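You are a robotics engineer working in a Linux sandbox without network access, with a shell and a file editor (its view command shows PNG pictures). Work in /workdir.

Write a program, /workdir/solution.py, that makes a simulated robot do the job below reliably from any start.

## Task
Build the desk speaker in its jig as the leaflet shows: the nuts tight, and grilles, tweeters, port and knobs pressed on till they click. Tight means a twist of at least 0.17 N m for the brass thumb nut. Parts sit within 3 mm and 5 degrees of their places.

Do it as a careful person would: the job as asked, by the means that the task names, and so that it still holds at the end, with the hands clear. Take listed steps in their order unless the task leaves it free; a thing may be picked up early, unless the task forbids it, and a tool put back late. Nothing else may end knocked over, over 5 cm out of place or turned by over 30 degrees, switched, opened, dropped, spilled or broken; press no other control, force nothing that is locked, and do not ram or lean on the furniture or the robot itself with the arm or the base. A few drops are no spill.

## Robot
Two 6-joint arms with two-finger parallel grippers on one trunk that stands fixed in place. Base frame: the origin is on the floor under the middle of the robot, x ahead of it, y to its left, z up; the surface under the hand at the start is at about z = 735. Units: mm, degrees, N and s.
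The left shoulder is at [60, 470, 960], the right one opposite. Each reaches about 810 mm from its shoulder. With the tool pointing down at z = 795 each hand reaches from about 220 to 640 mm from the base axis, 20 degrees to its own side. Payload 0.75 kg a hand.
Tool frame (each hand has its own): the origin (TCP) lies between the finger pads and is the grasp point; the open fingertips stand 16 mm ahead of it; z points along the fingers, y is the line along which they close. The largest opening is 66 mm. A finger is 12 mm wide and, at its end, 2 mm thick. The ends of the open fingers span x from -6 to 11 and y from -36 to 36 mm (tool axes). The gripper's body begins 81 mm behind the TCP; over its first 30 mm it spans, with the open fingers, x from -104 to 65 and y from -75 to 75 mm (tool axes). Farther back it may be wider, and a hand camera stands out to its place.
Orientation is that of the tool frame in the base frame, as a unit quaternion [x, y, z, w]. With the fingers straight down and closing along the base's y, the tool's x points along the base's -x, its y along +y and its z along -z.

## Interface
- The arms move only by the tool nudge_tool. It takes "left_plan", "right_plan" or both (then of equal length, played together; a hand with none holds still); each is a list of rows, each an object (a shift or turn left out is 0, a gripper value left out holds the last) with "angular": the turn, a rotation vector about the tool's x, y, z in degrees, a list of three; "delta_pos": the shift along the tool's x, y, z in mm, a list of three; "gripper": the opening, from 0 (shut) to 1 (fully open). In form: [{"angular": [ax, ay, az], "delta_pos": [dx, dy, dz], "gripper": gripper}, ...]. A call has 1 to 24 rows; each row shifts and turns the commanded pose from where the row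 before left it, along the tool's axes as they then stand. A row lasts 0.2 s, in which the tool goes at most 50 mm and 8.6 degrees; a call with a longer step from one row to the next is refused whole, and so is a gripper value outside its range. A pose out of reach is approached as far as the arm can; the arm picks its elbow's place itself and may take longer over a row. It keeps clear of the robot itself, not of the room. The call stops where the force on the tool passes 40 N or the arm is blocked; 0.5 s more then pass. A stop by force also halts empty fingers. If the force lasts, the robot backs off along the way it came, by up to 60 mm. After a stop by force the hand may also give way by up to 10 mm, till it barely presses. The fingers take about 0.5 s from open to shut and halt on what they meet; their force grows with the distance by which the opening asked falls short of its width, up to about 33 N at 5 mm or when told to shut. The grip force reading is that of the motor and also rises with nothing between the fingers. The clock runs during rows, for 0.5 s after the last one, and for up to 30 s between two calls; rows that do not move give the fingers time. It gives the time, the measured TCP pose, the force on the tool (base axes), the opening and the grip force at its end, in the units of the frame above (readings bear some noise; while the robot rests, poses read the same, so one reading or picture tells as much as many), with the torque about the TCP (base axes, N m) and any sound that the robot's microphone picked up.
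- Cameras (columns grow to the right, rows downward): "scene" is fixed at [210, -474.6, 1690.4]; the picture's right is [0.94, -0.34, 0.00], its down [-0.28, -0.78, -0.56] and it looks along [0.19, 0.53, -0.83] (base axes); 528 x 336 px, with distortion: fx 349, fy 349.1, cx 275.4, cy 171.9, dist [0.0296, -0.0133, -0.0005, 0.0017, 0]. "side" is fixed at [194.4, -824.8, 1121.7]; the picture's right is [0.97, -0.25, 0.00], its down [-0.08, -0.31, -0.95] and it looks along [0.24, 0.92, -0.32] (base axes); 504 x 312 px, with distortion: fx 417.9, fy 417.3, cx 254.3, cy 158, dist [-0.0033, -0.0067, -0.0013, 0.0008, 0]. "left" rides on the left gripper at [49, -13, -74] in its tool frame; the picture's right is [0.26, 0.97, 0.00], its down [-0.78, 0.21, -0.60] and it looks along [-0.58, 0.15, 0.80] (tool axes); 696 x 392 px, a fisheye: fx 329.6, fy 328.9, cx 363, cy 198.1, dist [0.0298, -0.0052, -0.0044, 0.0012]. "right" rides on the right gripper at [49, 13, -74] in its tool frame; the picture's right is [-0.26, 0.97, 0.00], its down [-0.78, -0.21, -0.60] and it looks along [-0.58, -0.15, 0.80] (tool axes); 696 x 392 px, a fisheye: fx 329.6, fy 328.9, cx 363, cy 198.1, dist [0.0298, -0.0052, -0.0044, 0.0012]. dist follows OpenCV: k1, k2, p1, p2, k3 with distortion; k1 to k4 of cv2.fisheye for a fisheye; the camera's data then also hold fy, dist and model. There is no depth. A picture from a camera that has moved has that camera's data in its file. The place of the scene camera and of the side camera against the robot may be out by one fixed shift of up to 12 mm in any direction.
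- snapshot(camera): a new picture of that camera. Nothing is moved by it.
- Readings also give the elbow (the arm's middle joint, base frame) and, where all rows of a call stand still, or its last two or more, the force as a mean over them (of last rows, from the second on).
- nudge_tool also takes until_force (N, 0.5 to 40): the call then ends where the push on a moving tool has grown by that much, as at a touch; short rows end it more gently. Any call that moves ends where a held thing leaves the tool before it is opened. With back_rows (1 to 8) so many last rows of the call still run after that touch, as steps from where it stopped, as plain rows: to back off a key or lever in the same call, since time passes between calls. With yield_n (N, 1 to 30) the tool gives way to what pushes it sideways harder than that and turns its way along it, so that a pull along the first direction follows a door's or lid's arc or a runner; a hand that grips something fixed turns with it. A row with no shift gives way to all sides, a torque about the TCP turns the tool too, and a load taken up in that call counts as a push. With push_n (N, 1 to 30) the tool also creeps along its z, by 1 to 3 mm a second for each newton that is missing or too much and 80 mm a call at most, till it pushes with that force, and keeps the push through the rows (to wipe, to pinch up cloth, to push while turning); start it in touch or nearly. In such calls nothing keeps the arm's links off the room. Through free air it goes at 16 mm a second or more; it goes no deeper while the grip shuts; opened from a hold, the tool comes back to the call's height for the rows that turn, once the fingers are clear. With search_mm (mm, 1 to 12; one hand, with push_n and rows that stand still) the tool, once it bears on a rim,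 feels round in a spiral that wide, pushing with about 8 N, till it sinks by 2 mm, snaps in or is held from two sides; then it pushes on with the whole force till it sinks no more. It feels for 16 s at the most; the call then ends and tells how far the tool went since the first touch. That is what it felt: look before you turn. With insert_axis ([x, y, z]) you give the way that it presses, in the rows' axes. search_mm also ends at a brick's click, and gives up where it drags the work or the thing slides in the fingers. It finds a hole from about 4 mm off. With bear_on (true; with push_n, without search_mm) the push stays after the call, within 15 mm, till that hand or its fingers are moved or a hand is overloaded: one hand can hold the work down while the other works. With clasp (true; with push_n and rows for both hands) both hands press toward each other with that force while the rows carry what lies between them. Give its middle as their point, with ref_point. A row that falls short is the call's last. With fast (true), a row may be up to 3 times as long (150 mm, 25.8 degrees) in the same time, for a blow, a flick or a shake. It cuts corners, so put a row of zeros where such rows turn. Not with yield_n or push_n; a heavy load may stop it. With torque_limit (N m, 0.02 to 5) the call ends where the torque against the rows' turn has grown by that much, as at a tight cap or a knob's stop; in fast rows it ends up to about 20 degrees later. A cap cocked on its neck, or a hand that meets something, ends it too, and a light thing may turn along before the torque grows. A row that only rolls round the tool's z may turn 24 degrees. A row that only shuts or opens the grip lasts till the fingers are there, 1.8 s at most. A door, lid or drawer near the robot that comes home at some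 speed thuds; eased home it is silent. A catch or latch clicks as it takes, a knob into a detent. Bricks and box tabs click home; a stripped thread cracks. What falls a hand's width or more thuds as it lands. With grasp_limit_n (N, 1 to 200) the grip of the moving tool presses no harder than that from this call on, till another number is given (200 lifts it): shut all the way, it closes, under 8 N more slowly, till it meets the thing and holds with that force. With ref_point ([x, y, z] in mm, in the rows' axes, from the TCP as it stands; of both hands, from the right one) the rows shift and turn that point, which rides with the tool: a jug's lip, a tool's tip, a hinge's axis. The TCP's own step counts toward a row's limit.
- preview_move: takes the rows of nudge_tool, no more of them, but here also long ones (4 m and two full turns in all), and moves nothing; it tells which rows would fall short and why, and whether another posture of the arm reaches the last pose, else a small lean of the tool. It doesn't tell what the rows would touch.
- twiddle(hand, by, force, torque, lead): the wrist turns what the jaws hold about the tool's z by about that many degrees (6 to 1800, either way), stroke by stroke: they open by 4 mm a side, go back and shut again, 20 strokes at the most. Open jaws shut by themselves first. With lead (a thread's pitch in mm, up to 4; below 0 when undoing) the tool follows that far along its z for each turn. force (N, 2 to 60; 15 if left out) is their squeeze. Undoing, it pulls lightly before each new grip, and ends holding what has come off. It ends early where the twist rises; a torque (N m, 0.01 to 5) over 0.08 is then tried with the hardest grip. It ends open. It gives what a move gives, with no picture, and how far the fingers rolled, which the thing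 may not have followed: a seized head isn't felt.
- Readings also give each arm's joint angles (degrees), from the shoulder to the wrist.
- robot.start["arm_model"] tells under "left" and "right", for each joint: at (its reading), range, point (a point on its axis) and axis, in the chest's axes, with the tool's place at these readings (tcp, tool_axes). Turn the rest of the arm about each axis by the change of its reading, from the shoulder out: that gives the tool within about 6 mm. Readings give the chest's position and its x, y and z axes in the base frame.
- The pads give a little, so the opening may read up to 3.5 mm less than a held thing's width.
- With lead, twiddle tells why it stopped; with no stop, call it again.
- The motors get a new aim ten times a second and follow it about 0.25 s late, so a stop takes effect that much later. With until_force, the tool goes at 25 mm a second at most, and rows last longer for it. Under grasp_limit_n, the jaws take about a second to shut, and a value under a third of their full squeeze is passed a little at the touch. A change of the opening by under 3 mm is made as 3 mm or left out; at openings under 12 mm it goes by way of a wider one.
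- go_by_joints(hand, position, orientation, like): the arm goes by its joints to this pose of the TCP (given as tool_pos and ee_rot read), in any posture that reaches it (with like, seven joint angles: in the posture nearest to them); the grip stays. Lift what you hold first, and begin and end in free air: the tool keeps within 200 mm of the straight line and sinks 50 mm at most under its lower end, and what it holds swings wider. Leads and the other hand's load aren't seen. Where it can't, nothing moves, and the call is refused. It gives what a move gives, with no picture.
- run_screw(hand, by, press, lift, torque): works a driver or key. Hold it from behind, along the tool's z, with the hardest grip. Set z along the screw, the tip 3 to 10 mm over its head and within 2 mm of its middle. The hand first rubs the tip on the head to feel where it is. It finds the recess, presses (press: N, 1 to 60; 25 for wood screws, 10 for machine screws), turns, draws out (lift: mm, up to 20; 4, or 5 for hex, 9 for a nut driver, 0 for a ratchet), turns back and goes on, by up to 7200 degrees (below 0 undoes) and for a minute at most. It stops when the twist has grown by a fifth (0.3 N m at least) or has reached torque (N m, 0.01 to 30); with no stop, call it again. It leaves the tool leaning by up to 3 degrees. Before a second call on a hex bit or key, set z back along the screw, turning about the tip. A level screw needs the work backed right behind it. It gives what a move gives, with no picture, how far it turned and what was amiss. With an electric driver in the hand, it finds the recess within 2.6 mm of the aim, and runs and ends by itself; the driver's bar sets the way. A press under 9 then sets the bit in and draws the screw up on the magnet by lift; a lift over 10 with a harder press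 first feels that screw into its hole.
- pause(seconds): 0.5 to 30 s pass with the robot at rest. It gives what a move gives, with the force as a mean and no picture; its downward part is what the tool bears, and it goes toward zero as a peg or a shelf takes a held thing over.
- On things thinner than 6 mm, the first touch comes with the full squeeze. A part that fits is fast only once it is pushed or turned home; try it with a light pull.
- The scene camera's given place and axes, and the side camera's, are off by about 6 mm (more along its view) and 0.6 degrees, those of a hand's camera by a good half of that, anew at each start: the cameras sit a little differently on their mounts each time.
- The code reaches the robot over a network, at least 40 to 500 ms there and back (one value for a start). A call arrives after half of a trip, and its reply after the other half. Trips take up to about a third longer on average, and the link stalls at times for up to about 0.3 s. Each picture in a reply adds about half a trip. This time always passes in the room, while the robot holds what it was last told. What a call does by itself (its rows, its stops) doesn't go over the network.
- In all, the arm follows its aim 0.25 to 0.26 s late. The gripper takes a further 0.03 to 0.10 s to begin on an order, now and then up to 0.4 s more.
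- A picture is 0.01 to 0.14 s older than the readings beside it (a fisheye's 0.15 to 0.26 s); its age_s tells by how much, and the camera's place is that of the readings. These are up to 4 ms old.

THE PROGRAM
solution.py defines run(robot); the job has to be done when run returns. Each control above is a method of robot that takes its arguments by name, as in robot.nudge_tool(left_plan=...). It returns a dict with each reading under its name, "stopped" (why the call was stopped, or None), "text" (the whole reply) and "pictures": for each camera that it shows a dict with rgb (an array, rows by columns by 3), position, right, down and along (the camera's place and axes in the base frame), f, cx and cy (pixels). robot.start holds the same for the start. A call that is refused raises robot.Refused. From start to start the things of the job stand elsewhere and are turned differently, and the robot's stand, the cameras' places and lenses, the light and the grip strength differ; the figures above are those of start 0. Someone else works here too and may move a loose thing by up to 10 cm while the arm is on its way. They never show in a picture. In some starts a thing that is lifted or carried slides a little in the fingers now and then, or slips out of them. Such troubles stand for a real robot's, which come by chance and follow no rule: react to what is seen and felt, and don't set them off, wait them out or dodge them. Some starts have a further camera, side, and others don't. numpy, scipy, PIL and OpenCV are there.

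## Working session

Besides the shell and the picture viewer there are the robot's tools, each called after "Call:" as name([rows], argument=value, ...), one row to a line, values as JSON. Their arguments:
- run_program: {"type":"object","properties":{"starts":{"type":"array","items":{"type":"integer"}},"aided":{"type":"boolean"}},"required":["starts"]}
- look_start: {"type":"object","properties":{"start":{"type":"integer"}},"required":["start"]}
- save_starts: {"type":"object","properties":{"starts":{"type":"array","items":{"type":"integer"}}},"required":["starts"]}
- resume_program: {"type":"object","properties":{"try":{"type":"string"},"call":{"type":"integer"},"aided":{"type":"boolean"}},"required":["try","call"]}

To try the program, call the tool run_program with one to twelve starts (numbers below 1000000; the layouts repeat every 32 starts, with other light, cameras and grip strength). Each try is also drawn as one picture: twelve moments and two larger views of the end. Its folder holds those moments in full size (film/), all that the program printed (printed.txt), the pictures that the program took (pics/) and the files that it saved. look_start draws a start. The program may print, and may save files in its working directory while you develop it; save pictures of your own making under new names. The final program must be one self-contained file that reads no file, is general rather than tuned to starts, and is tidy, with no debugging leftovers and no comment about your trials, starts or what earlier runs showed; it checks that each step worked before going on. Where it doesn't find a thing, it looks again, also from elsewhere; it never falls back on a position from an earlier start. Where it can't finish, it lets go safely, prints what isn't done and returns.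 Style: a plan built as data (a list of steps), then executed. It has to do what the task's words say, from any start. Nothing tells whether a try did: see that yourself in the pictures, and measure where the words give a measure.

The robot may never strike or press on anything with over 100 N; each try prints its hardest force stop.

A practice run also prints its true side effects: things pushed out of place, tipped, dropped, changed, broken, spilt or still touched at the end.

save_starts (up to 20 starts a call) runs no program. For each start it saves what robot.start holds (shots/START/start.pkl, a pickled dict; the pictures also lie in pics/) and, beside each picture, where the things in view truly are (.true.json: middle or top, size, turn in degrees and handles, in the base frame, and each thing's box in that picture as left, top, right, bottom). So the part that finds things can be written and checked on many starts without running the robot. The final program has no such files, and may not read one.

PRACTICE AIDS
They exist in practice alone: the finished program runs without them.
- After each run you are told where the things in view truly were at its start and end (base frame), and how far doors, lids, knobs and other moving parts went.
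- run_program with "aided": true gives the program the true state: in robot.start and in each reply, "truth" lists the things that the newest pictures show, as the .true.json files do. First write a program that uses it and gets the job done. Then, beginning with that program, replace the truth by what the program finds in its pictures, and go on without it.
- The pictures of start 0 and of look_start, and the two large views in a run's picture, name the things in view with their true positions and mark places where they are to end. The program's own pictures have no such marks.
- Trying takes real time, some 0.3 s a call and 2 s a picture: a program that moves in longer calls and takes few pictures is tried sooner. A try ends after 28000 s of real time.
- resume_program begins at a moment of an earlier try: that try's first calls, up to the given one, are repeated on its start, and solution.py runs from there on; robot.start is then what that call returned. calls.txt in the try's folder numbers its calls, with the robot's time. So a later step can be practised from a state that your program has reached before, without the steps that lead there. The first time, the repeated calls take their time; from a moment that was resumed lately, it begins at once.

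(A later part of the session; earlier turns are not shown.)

View /workdir/tmp/a.png

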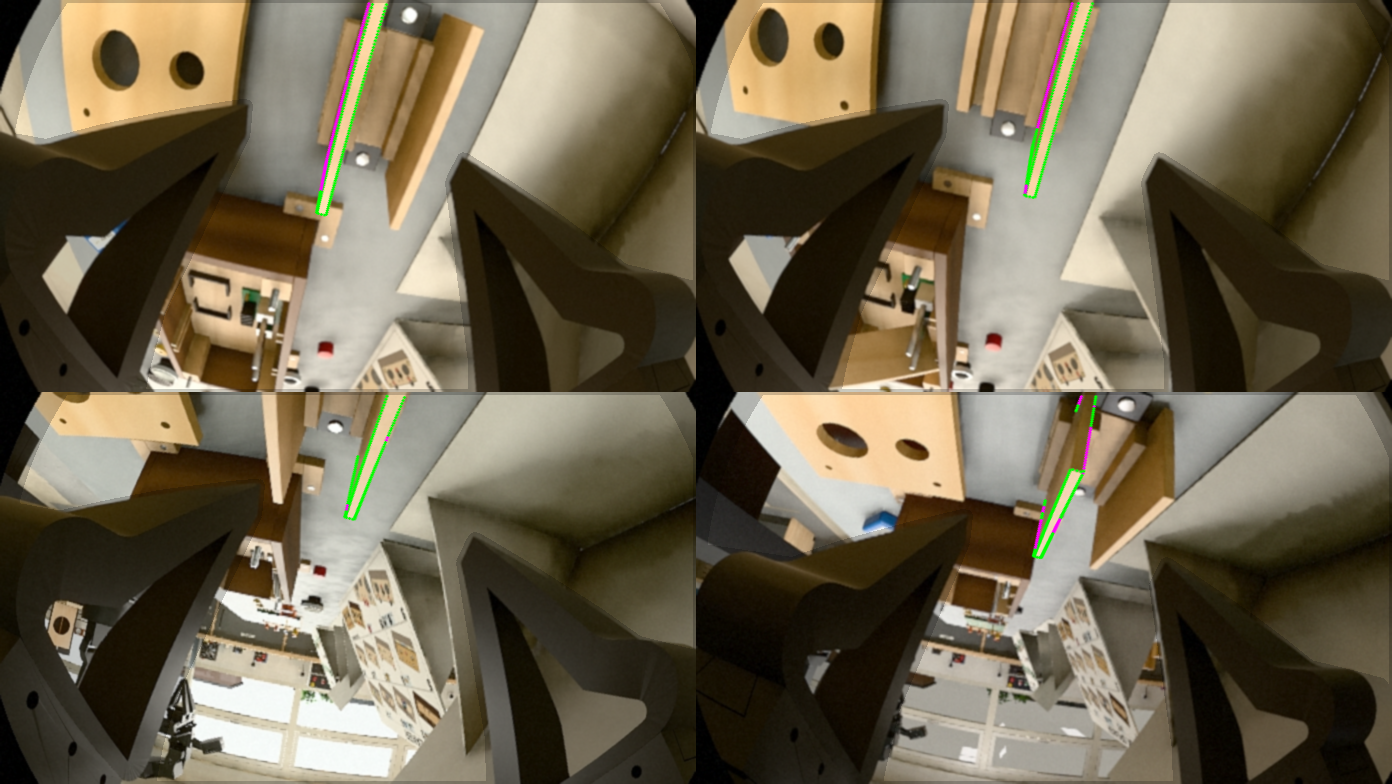

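```bash
cd /workdir; ls; wc -l src/*; cat src/a_base.py src/b_shape.py
```

```text
pics
runs
shots
solution.py
src
src_008
start0
tmp
   95 src/a_base.py
  141 src/b_shape.py
  156 src/c_view.py
  159 src/d_models.py
  159 src/e_kin.py
   90 src/f_find.py
  249 src/g_arms.py
  167 src/h_bench.py
   99 src/i_plan.py
  279 src/j_work.py
   40 src/k_run.py
 1634 total
import cv2
import numpy as np
from scipy.spatial.transform import Rotation

cv2.setNumThreads(1)

# ---------------------------------------------------------------------------------------------
# Poses: 4 x 4 matrices, millimetres and degrees
# ---------------------------------------------------------------------------------------------

UP = np.array([0.0, 0.0, 1.0])
TABLE = 735.0


def rot_y(angle):
    c, s = np.cos(np.radians(angle)), np.sin(np.radians(angle))
    return np.array([[c, 0, s], [0, 1, 0], [-s, 0, c]])


def rot_z(angle):
    c, s = np.cos(np.radians(angle)), np.sin(np.radians(angle))
    return np.array([[c, -s, 0], [s, c, 0], [0, 0, 1]])


def rot(vector):
    return cv2.Rodrigues(np.radians(np.asarray(vector, float)))[0]


def rotvec(R):
    return Rotation.from_matrix(R).as_rotvec(degrees=True)


def pose(p=(0, 0, 0), R=None):
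    T = np.eye(4)
    T[:3, 3] = p
    if R is not None:
        T[:3, :3] = R
    return T


def upright(x, y, z, yaw=0.0):
    return pose((x, y, z), rot_z(yaw))


def inv(T):
    return pose(-T[:3, :3].T @ T[:3, 3], T[:3, :3].T)


def apply(T, points):
    return np.asarray(points, float) @ T[:3, :3].T + T[:3, 3]


def shifted(T, by):
    return pose(T[:3, 3] + by, T[:3, :3])


def lifted(T, height):
    return shifted(T, height * UP)


def turned(T, R, pivot):
    return pose(pivot + R @ (T[:3, 3] - pivot), R @ T[:3, :3])


def twisted(T, twist, pivot):
    """T turned by twist[3:] about the pivot, then shifted by twist[:3]."""
    return shifted(turned(T, rot(twist[3:]), pivot), twist[:3])


def twist_between(A, B, pivot):
    """The twist about the pivot that takes A to B."""
    D = B @ inv(A)
    return np.r_[apply(D, pivot) - pivot, rotvec(D[:3, :3])]


def yaw_of(T):
    return np.degrees(np.arctan2(T[1, 0] - T[0, 1], T[0, 0] + T[1, 1]))


def tilt_of(T):
    return np.degrees(np.arccos(np.clip(T[2, 2], -1, 1)))


def wrap(angle, period=360.0):
    return (angle + period / 2) % period - period / 2


def unit(v):
    return v / np.maximum(np.linalg.norm(v, axis=-1, keepdims=True), 1e-12)


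def distance(A, B):
    """The level distance between two poses."""
    return float(np.linalg.norm(A[:2, 3] - B[:2, 3]))


# ---------------------------------------------------------------------------------------------
# Shapes: coloured boxes and upright cylinders
# ---------------------------------------------------------------------------------------------

SIDE_SHADE = 0.55


def box(x, y, z, colour, edges=True):
    return "box", np.array([sorted(x), sorted(y), sorted(z)], float).T.ravel(), colour, edges


def cylinder(x, y, z, diameter, colour, edges=True):
    return "cylinder", np.array([x, y, z[0], diameter / 2, 0, z[1]], float), colour, edges


def spot(x, y, z, diameter, colour):
    """A hole or a round patch in a top face."""
    return cylinder(x, y, (z, z + 0.02), diameter, colour)


def span(middle, size):
    return middle - size / 2, middle + size / 2


class Shape:
    """A rigid thing made of solids, with points spread along its edges."""

    def __init__(self, solids, spacing=3.0):
        solids = sorted(solids, key=lambda solid: solid[0])
        self.solids = solids
        self.boxes = np.array([s[1] for s in solids if s[0] == "box"]).reshape(-1, 6)
        self.cylinders = np.array([s[1] for s in solids if s[0] == "cylinder"]).reshape(-1, 6)
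        self.colours = np.array([s[2] for s in solids], float)
        self.spacing = spacing
        rows = [np.c_[points, tangents, np.full(len(points), i)]
                for i, (kind, size, _, edges) in enumerate(solids) if edges
                for points, tangents in (self._box_edges if kind == "box" else self._rims)(size)]
        self.rigid_edges = np.vstack(rows + [np.zeros((0, 7))])
        ends = np.vstack([self.boxes[:, :3], self.boxes[:, 3:]] + [
            [[x - r, y - r, z0], [x + r, y + r, z1]] for x, y, z0, r, _, z1 in self.cylinders])
        self.low, self.high = ends.min(0), ends.max(0)

    def _spread(self, start, end):
        count = max(1, int(np.linalg.norm(end - start) / self.spacing))
        along = (np.arange(count) + 0.5)[:, None] / count
        return start + along * (end - start), np.tile(unit(end - start), (count, 1))

    def _box_edges(self, size):
        for axis in range(3):
            for a in (0, 3):
                for b in (0, 3):
                    i, j = (axis + 1) % 3, (axis + 2) % 3
                    start = size[:3].copy()
                    start[i], start[j] = size[i + a], size[j + b]
                    end = start.copy()
                    end[axis] = size[axis + 3]
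                    if end[axis] - start[axis] > 1.0:
                        yield self._spread(start, end)

    def _rims(self, size):
        x, y, z0, radius, _, z1 = size
        angle = np.linspace(0, 2 * np.pi, max(10, int(2 * np.pi * radius / self.spacing)), False)
        c, s = np.cos(angle), np.sin(angle)
        for z in (z1, z0) if z1 - z0 > 0.5 else (z1,):
            yield np.c_[x + radius * c, y + radius * s, z + 0 * c], np.c_[-s, c, 0 * c]

    def edges(self, eye):
        """Rows of point, tangent and solid, with the cylinders' outlines as seen from the eye."""
        rows = [self.rigid_edges]
        for i, (x, y, z0, radius, _, z1) in enumerate(self.cylinders, len(self.boxes)):
            away = np.hypot(eye[0] - x, eye[1] - y)
            if self.solids[i][3] and z1 - z0 > 2 and away > radius * 1.2:
                for side in (-1, 1):
                    a = np.arctan2(eye[1] - y, eye[0] - x) + side * np.arccos(radius / away)
                    foot = np.array([x + radius * np.cos(a), y + radius * np.sin(a), z0])
                    points, tangents = self._spread(foot, foot + (z1 - z0) * UP)
                    rows.append(np.c_[points, tangents, np.full(len(points), i)])
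        return np.vstack(rows)

    def cast(self, eye, rays):
        """How far each ray goes till it meets the shape, and the colour there."""
        reach = np.full(len(rays), np.inf)
        colour = np.zeros((len(rays), 3))
        inverse = 1 / np.where(np.abs(rays) < 1e-9, 1e-9, rays)
        a, b = (self.low - eye) * inverse, (self.high - eye) * inverse
        near = np.flatnonzero(np.minimum(a, b).max(1) <= np.maximum(a, b).min(1))
        if not len(near):
            return reach, colour
        rays, inverse = rays[near], inverse[near]

        def slab(table, axis):
            a = np.outer(inverse[:, axis], table[:, axis] - eye[axis])
            b = np.outer(inverse[:, axis], table[:, axis + 3] - eye[axis])
            return np.minimum(a, b), np.maximum(a, b)

        (x0, x1), (y0, y1) = slab(self.boxes, 0), slab(self.boxes, 1)
        offset = self.cylinders[:, :2] - eye[:2]
        flat = np.maximum((rays[:, :2] ** 2).sum(1), 1e-12)[:, None]
        middle = rays[:, :2] @ offset.T / flat
        half = middle ** 2 - ((offset ** 2).sum(1) - self.cylinders[:, 3] ** 2) / flat
        half = np.where(half > 0, np.sqrt(np.abs(half)), -1.0)
        side_in = np.hstack([np.maximum(x0, y0), middle - half])
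        side_out = np.hstack([np.minimum(x1, y1), middle + half])
        top_in, top_out = slab(np.vstack([self.boxes, self.cylinders]), 2)
        enter = np.maximum(side_in, top_in)
        enter[(enter > np.minimum(side_out, top_out)) | (enter < 0)] = np.inf
        first = np.arange(len(rays)), enter.argmin(1)
        reach[near] = enter[first]
        shade = np.where(top_in[first] > side_in[first], 1.0, SIDE_SHADE)
        colour[near] = self.colours[first[1]] * shade[:, None]
        return reach, colour

    def seen(self, view, T, others=(), most=500):
        """The edge points in sight, with the colour step that is expected across each."""
        rows = self.edges(apply(inv(T), view.eye))
        rows = rows[view.shows(view.project(apply(T, rows[:, :3])))]
        if len(rows) > 4 * most:
            rows = rows[np.linspace(0, len(rows) - 1, 4 * most).astype(int)]
        points = apply(T, rows[:, :3])
        pixels, normals = view.normals(points, rows[:, 3:6] @ T[:3, :3].T)
        rays = view.rays(np.vstack([pixels, pixels - 1.3 * normals, pixels + 1.3 * normals]))
        reach, colour, _ = cast_scene([(self, T), *others], view.eye, rays)
        reach, colour = reach.reshape(3, -1), colour.reshape(3, -1, 3)
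        step = colour[2] - colour[1]
        contrast = np.linalg.norm(step, axis=1) / (np.linalg.norm(colour[1] + colour[2], axis=1) + 1)
        seen = (reach[0] > np.linalg.norm(points - view.eye, axis=1) - 0.3) & (contrast > 0.06)
        return rows[seen], unit(step[seen])


def cast_scene(things, eye, rays):
    """Casts rays against (shape, pose) pairs and the table: their reach, colour and thing."""
    reach = np.where(rays[:, 2] < 0, (TABLE - 0.5 - eye[2]) / np.minimum(rays[:, 2], -1e-9), 1e5)
    colour = np.tile(np.array(GREY, float), (len(rays), 1))
    which = np.full(len(rays), -1)
    for i, (shape, T) in enumerate(things):
        far, seen = shape.cast(apply(inv(T), eye), rays @ T[:3, :3])
        nearer = far < reach + (30 if i == 0 else 0) * (which < 0)
        reach[nearer], colour[nearer], which[nearer] = far[nearer], seen[nearer], i
    return reach, colour, which
```

```bash
cd /workdir; cat src/c_view.py src/d_models.py
```

```text
# ---------------------------------------------------------------------------------------------
# Pictures, and fitting shapes to their edges
# ---------------------------------------------------------------------------------------------

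class Fit:
    """A fitted pose: how well it is pinned down, and what share of its edges was found."""

    def __init__(self, T, information=None, share=0.0, count=0):
        self.T, self.information, self.share, self.count = T, information, share, count


class View:
    """One picture of a hand's fisheye camera, with the camera's pose T."""

    def __init__(self, picture, T):
        self.T = T
        self.image = cv2.GaussianBlur(picture["rgb"].astype(np.float32), (0, 0), 0.7)
        self.focal = np.array([picture["f"], picture.get("fy", picture["f"])])
        self.centre = np.array([picture["cx"], picture["cy"]])
        self.dist = np.asarray(picture["dist"], float)
        self.size = np.array(self.image.shape[1::-1])
        self.free = np.zeros(self.image.shape[:2], np.uint8)
        cv2.circle(self.free, tuple(int(c) for c in self.centre), int(1.08 * self.focal[0]), 1, -1)
        self.free[:3] = self.free[-3:] = self.free[:, :3] = self.free[:, -3:] = 0

    @property
    def eye(self):
        return self.T[:3, 3]

    def _bent(self, angle):
        return angle * np.polyval(np.r_[self.dist[::-1], 1], angle ** 2)

    def project(self, points):
        local = (points - self.eye) @ self.T[:3, :3]
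        radius = np.maximum(np.hypot(local[..., 0], local[..., 1]), 1e-9)
        angle = np.arctan2(radius, local[..., 2])
        bent = np.where(angle < 1.4, self._bent(angle), angle + 0.1)
        return self.centre + self.focal * local[..., :2] * (bent / radius)[..., None]

    def rays(self, pixels):
        flat = (np.asarray(pixels, float) - self.centre) / self.focal
        bent = np.maximum(np.linalg.norm(flat, axis=-1), 1e-9)
        angle = bent
        for _ in range(4):
            angle = angle + bent - self._bent(angle)
        local = np.concatenate([flat * (np.sin(angle) / bent)[..., None], np.cos(angle)[..., None]], -1)
        return local @ self.T[:3, :3].T

    def on_level(self, pixels, z):
        rays = self.rays(pixels)
        return self.eye + rays * ((z - self.eye[2]) / np.minimum(rays[..., 2:], -1e-3))

    def sample(self, pixels, image=None):
        image = self.image if image is None else image
        grid = np.asarray(pixels, np.float32).reshape(len(pixels), -1, 2)
        values = cv2.remap(image, grid, None, cv2.INTER_LINEAR, borderMode=cv2.BORDER_REPLICATE)
        return values.reshape(np.shape(pixels)[:-1] + image.shape[2:])

    def shows(self, pixels):
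        u = np.clip(np.rint(pixels), 0, self.size - 1).astype(int)
        return self.free[u[..., 1], u[..., 0]] > 0

    def hide(self, corners, margin=7):
        """Takes a convex piece of the hand out of what the picture is said to show."""
        along = np.linspace(0, 1, 6)[:, None, None, None]
        pixels = self.project((corners[:, None] * along + corners[None] * (1 - along)).reshape(-1, 3))
        hull = cv2.convexHull(np.rint(pixels).astype(np.int32))
        cv2.fillConvexPoly(self.free, hull, 0)
        cv2.polylines(self.free, [hull], True, 0, margin)

    def normals(self, points, tangents):
        pixels = self.project(points)
        along = unit(self.project(points + 0.1 * tangents) - pixels)
        return pixels, np.c_[-along[:, 1], along[:, 0]]

    def edge_offsets(self, pixels, normals, steps, reach):
        """How far along its normal each edge lies in the picture, and how marked it is."""
        offsets = np.arange(-reach - 1.5, reach + 1.6, 0.5)
        line = pixels[:, None] + offsets[None, :, None] * normals[:, None]
        aside = np.c_[normals[:, 1], -normals[:, 0]][:, None]
        profile = sum(self.sample(line + k * aside) for k in (-1.2, 0, 1.2)) / 3
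        change = profile[:, 2:] - profile[:, :-2]
        size = np.linalg.norm(change, axis=2)
        agreement = np.einsum("nkc,nc->nk", change, steps) / (size + 1e-3)
        slope = size * np.clip(0.25 + 1.5 * agreement, 0, 1) * self.shows(line[:, 1:-1])
        middle = slope[:, 1:-1]
        peak = (middle >= slope[:, :-2]) & (middle > slope[:, 2:])
        marked = middle / (np.linalg.norm(profile[:, 2:-2], axis=2) + 60)
        merit = np.minimum(marked, 0.1) * peak * np.exp(-0.8 * (offsets[2:-2] / reach) ** 2)
        i, k = np.arange(len(pixels)), merit.argmax(1)
        a, b, c = slope[i, k], slope[i, k + 1], slope[i, k + 2]
        fine = np.clip(0.25 * (c - a) / np.maximum(2 * b - a - c, 1e-6), -0.3, 0.3)
        return offsets[2:-2][k] + fine, marked[i, k] * peak[i, k]

    def fit(self, shape, start, leeway, pivot=None, others=(), reaches=(6, 3, 2), prior=None):
        """Moves the shape from its start pose onto the picture's edges.

        leeway: how far the pose may be from the prior, as a twist about the pivot."""
        prior = start if prior is None else prior
        pivot = prior[:3, 3] if pivot is None else pivot
        stiffness = np.diag(1 / np.square(leeway)) if np.ndim(leeway) == 1 else np.linalg.inv(leeway)
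        twist = twist_between(prior, start, pivot)
        for reach in reaches:
            T = twisted(prior, twist, pivot)
            rows, steps = shape.seen(self, T, others)
            if len(rows) < 6:
                return Fit(T)
            points = apply(T, rows[:, :3])
            pixels, normals = self.normals(points, rows[:, 3:6] @ T[:3, :3].T)
            offsets, marked = self.edge_offsets(pixels, normals, steps, reach)
            pull = np.stack([((self.project(points + 0.1 * e) - pixels) * normals).sum(1) * 10
                             for e in np.eye(3)], 1)
            J = np.hstack([pull, np.radians(np.cross(points - pivot - twist[:3], pull))])
            trust = np.clip((marked - 0.012) / 0.04, 0, 1) * min(1.0, 60 / len(rows))
            change = np.zeros(6)
            for scale in np.geomspace(reach, max(0.5, reach / 6), 7):
                weight = trust / (1 + ((offsets - J @ change) / scale) ** 2) ** 2 / max(0.5, reach / 6) ** 2
                information = J.T @ (J * weight[:, None])
                change = np.linalg.solve(information + stiffness, J.T @ (weight * offsets) - stiffness @ twist)
            twist = twist_between(prior, twisted(T, change, pivot + twist[:3]), pivot)
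        found = (np.abs(offsets - J @ change) < 1.0) & (marked > 0.02)
        return Fit(twisted(prior, twist, pivot), information, found.mean(), int(found.sum()))

    def best_shifts(self, shape, T, radius, others=(), count=1):
        """The shifts in the picture that lay most of the shape's edges on matching ones."""
        rows, steps = shape.seen(self, T, others, most=300)
        if len(rows) < 6:
            return []
        pick = np.linspace(0, len(rows) - 1, min(len(rows), 250)).astype(int)
        rows, steps = rows[pick], steps[pick]
        pixels, normals = self.normals(apply(T, rows[:, :3]), rows[:, 3:6] @ T[:3, :3].T)
        soft = cv2.GaussianBlur(self.image, (0, 0), 1.5)
        scale = (self.free / (np.linalg.norm(soft, axis=2) + 60))[..., None].astype(np.float32)
        slopes = np.dstack([np.gradient(soft, axis=1) * scale, np.gradient(soft, axis=0) * scale])
        slopes = np.pad(slopes, ((radius, radius), (radius, radius), (0, 0)))
        total = np.zeros((radius + 1, radius + 1), np.float32)
        for (u, v), normal, step in zip(np.rint(pixels).astype(int), normals, steps):
            patch = slopes[v:v + 2 * radius + 1:2, u:u + 2 * radius + 1:2]
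            total += np.clip(patch @ np.outer(normal, step).ravel().astype(np.float32), -0.01, 0.03)
        peaks = np.argwhere(total == cv2.dilate(total, np.ones((5, 5))))
        peaks = peaks[np.argsort(-total[tuple(peaks.T)])[:count]]
        return [(total[v, u] / len(rows) / 0.03, pixels.mean(0), 2.0 * np.array([u, v]) - radius)
                for v, u in peaks]

    def search(self, shape, prior, leeway, pivot, radius, others=(), variants=(), tries=2):
        """Fits a shape that may be far from its prior in the picture."""
        starts = []
        for T in (prior, *variants):
            for score, middle, shift in self.best_shifts(shape, T, radius, others, tries):
                a, b = self.rays([middle, middle + shift])
                starts.append((score, turned(T, rot(np.degrees(np.cross(a, b))), self.eye)))
        starts.sort(key=lambda start: -start[0])
        fits = [self.fit(shape, T, leeway, pivot, others, (12, 8, 5, 3, 2), prior) for _, T in starts[:tries]]
        return max(fits, key=lambda fit: fit.share, default=Fit(prior))


# ---------------------------------------------------------------------------------------------
# The kit. Each part's origin is the middle of its underside, its axes are the cabinet's when fitted
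# ---------------------------------------------------------------------------------------------

GREY, PLY, WALNUT, SHADOW = (165, 165, 162), (235, 190, 130), (125, 85, 55), (45, 35, 25)
BLACK, BRASS, SILVER, WHITE = (35, 33, 32), (215, 165, 45), (215, 215, 215), (235, 232, 222)
RED, GREEN, BLUE, FOAM = (200, 25, 28), (20, 125, 55), (15, 100, 200), (215, 200, 105)

CABINET_FOOT = TABLE - 0.7
FLOOR, RIM, FACE, STUD_TOP, SHAFT_TOP = 8.8, 69.7, 78.7, 87.0, 89.8
SIGNS = (1, -1)
STUDS = [(-50, 120), (50, 120), (-50, -120), (50, -120)]


def cabinet_solids():
    solids = [box((-61, 61), (-131, 131), (0, FLOOR), (200, 160, 110), False)]
    solids += [cylinder(x, y, (RIM, STUD_TOP), 5, SILVER) for x, y in STUDS]
    for s in SIGNS:
        solids += [box((s * 61, s * 70), (-140, 140), (0, RIM), WALNUT),
                   box((-61, 61), (s * 131, s * 140), (0, RIM), WALNUT),
                   box((s * 60.99, s * 61), (-131, 131), (FLOOR, FLOOR + 0.01), WALNUT),
                   box((-61, 61), (s * 130.99, s * 131), (FLOOR, FLOOR + 0.01), WALNUT),
                   cylinder(16, s * 21, (FLOOR, 17.7), 4, (170, 115, 20)),
                   box((-48.2, -3.8), (s * 33.9, s * 36.7), (FLOOR, 16.3), BLACK),
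                   box((-48.2, -45.4), (s * 14.4, s * 36.7), (FLOOR, 16.3), BLACK),
                   box((-6.6, -3.8), (s * 14.4, s * 36.7), (FLOOR, 16.3), BLACK)]
        for u in SIGNS:
            solids += [box((u * 39.3, u * 61), (s * 109.3, s * 131), (FLOOR, RIM), PLY)]
            solids += [box((u * 55.1, u * 61), (s * 42 + k * 3.4, s * 42 + k * 8.5), (FLOOR, 66.9), PLY)
                       for k in SIGNS]
    return solids


def baffle_solids():
    holes = [(-26, 0, 28)] + [(x, y, 6.3) for x, y in STUDS]
    for s in SIGNS:
        holes += [(-18, s * 78, 42), (38, s * 78, 24), (39, s * 16, 9)]
    return [box((-70, 70), (-140, 140), (0, 9), (245, 195, 125))] + [spot(x, y, 9, d, SHADOW) for x, y, d in holes]


def amplifier_solids():
    solids = [box((-22, 22), (-28, 28), (0, 2), GREEN), box((-18, -4), (-11, 11), (2, 17), BLACK)]
    for s in SIGNS:
        solids += [box((2, 18), span(s * 16, 16), (2, 26), (200, 205, 205)),
                   cylinder(10, s * 16, (26, 81), 6, (190, 190, 185)), spot(-13, s * 21, 2, 4.5, (90, 90, 80))]
    return solids


class Grip:
    """Where the fingertips go on a part, and how the hand may be turned there."""

    def __init__(self, point, width, yaws=(0,), leans=(0,), pitches=(0, 8, 16, 24, 32, 40, -10, -20, -30)):
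        self.point, self.width = np.array(point, float), width
        self.turns = [(yaw, pitch, lean) for yaw in yaws for pitch in pitches for lean in leans]

    def tool(self, yaw, pitch, lean):
        """The tool's pose in the part's axes, with the fingertips' lowest corner at the grip's height."""
        R = pointing(yaw, pitch, lean)
        return pose(self.point + TIP_HALF_WIDTH * abs(R[2, 0]) * UP - R @ TIP, R)


class Kind:
    """A sort of part. outline: the height and size of its plainest rim; period: its symmetry."""

    def __init__(self, name, solids, outline, colour, period, grips, spacing=2.0, foot=TABLE, weight=0.3, squeeze=200):
        self.name, self.shape, self.colour = name, Shape(solids, spacing), np.array(colour, float)
        self.level, self.size, self.period, self.grips = outline[0], outline[1:], period, grips
        self.foot, self.weight, self.squeeze = foot, weight, squeeze
        self.round = len(self.size) == 1
        self.height = self.shape.high[2]
        self.radius = self.size[0] / 2 if self.round else float(np.hypot(*self.shape.high[:2]))
        self.middle = self.height / 2 * UP


def round_kind(name, solids, level, diameter, colour, grip_height):
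    return Kind(name, solids, (level, diameter), colour, 15, [Grip((0, 0, grip_height), diameter)], 1.5)


CABINET = Kind("cabinet", cabinet_solids(), (RIM, 140, 280), (150, 110, 70), 180, [], 3.0)
BAFFLE = Kind("baffle", baffle_solids(), (9, 140, 280), PLY, 360, [Grip((-53.8, 0, -1), 32.5, (90, -90), pitches=(0, 8, 16, 24, 30))],
              3.0, foot=TABLE + 20, weight=2.0)
AMPLIFIER = Kind("amplifier", amplifier_solids(), (2, 44, 56), (70, 125, 85), 360, [
    Grip((10, s * 16, 64), 6, range(0, 360, 30)) for s in SIGNS])
BATTERY = Kind("battery", [box(span(0, 35), span(0, 64), (1, 18), BLUE),
                           box(span(0, 16), span(0, 50), (18, 19), WHITE)],
               (17, 37, 66), (100, 150, 210), 180, [Grip((0, 0, 10), 37, (90,), (-9, -6, 6, 9))], weight=0.9)
DIVIDER = Kind("divider", [box(span(0, 120.8), span(0, 6), (0, 60), PLY)], (60, 120.8, 6), PLY, 180, [
    Grip((x, 0, 45), 6) for x in (0, 15, -15, 30, -30)], foot=TABLE + 5)
PAD = Kind("pad", [box(span(0, 78), span(0, 46), (0, 28), FOAM)], (28, 78, 46), FOAM, 180, [
    Grip((x, 0, 17), 46, leans=(-3, 0, 3)) for x in (0, 14, -14)], 3.0, weight=0.0, squeeze=6)
NUT = round_kind("nut", [cylinder(0, 0, (0, 3.4), 12, BRASS, False), cylinder(0, 0, (3.4, 12.5), 24.6, BRASS),
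                         spot(0, 0, 12.5, 5.4, SHADOW)], 12.5, 24.6, BRASS, 3.5)
DRIVER = round_kind("driver", [cylinder(0, 0, (0, 11), 31, BLACK), cylinder(0, 0, (11, 16), 33, BLACK, False),
                               cylinder(0, 0, (16, 21), 38, BLACK, False), cylinder(0, 0, (21, 29), 51, SILVER)],
                    29, 51, SILVER, 22.5)
GRILLE = round_kind("grille", [cylinder(0, 0, (0, 15), 58.5, (45, 45, 45))], 15, 58.5, (60, 60, 60), 4.0)
TWEETER = round_kind("tweeter", [cylinder(0, 0, (0, 11), 22.5, BLACK), cylinder(0, 0, (11, 19.5), 32.5, SILVER),
                                 spot(0, 0, 19.5, 21, (70, 68, 68))], 19.5, 32.5, (130, 130, 130), 12.5)
PORT = round_kind("port", [cylinder(0, 0, (0, 35), 26.5, BLACK), cylinder(0, 0, (35, 42), 36, (50, 48, 46)),
                           spot(0, 0, 42, 27, (12, 12, 12))], 42, 36, BLACK, 36.5)
KNOB = round_kind("knob", [cylinder(0, 0, (0, 15.7), 20, RED)], 15.7, 20, RED, 5.0)

RACK_SLOTS = (22, -22)
RACK = Shape([box(span(0, 84), (y + s * 3.5, y + s * 13), (-5, 18), WALNUT, False) for s in SIGNS for y in RACK_SLOTS])
FULL_RACK = Kind("divider rack", RACK.solids + [box(span(0, 120.8), span(y, 6), (0, 60), PLY) for y in RACK_SLOTS],
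                 (60, 120.8, 50), (150, 115, 70), 180, [], 3.0, foot=DIVIDER.foot)
REST = Shape([box(span(0, 140), span(0, 280), (-20, -0.1), GREY)])
JIG = Shape([box((u * 45, u * 95), (s * 115, s * 165), (0, 20), PLY) for u in SIGNS for s in SIGNS])

# ---------------------------------------------------------------------------------------------
# The hand, in tool axes
# ---------------------------------------------------------------------------------------------

FULL_OPENING = 66.0
TIP = np.array([4.5, 0.0, 14.5])
TIP_HALF_WIDTH = 5.0
# Sections through a finger: z, its two ends along x, and its two faces outward of the opening.
FINGER = [(14.3, (-0.5, 9.5), (0.0, 1.8)), (-38.0, (-19.0, 20.1), (4.8, 22.9)),
          (-50.0, (-23.5, 28.0), (5.0, 36.0)), (-81.0, (-34.0, 30.0), (6.0, 38.0))]
HAND_BOXES = [((-104, 65), (-75, 75), (-140, -81)), ((33, 68), (-35, 35), (-90, -66))]


def finger_pieces(width):
    """The corners of the convex pieces of both fingers."""
    return [np.array([(x, s * (width / 2 + y), z) for z, xs, ys in pair for x in xs for y in ys])
            for s in SIGNS for pair in zip(FINGER, FINGER[1:])]


class FingerOutline:
    """The dark outline of the open fingers, as a hand's own camera sees it."""

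    def __init__(self, width):
        (z0, x0, y0), (z1, x1, y1) = FINGER[:2]
        lines = [((x1[0], y1[0], z1), (x0[0], y0[0], z0), 18), ((x0[0], y0[0], z0), (x0[1], y0[0], z0), 4),
                 ((x0[1], y0[1] * 0.7, z0), (x1[1], y1[1], z1), 22)]
        rows = []
        for s in SIGNS:
            for start, end, count in lines:
                start, end = ((np.add(p, (0, width / 2, 0))) * (1, s, 1) for p in (start, end))
                along = np.linspace(0, 1, count + 2)[1:-1, None]
                rows.append(np.c_[start + along * (end - start), np.tile(-s * unit(end - start), (count, 1))])
        self.rows = np.vstack(rows)

    def seen(self, view, T, others=(), most=None):
        return self.rows, unit(np.ones((len(self.rows), 3)))


def hand_points(width):
    """Points spread over the fingers and over the underside of the hand's body."""
    points = []
    for (z0, xs0, ys0), (z1, xs1, ys1) in zip(FINGER, FINGER[1:]):
        for s in np.linspace(0, 1, int((z0 - z1) / 3.5)):
            xs, ys = np.add(xs0, s * np.subtract(xs1, xs0)), np.add(ys0, s * np.subtract(ys1, ys0))
            points += [(x, sign * (width / 2 + y), z0 + s * (z1 - z0))
                       for x in np.linspace(*xs, 5) for y in ys for sign in SIGNS]
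    for xs, ys, zs in HAND_BOXES:
        points += [(x, y, zs[1]) for x in np.linspace(*xs, 12) for y in np.linspace(*ys, 10)]
    return np.array(points)
```

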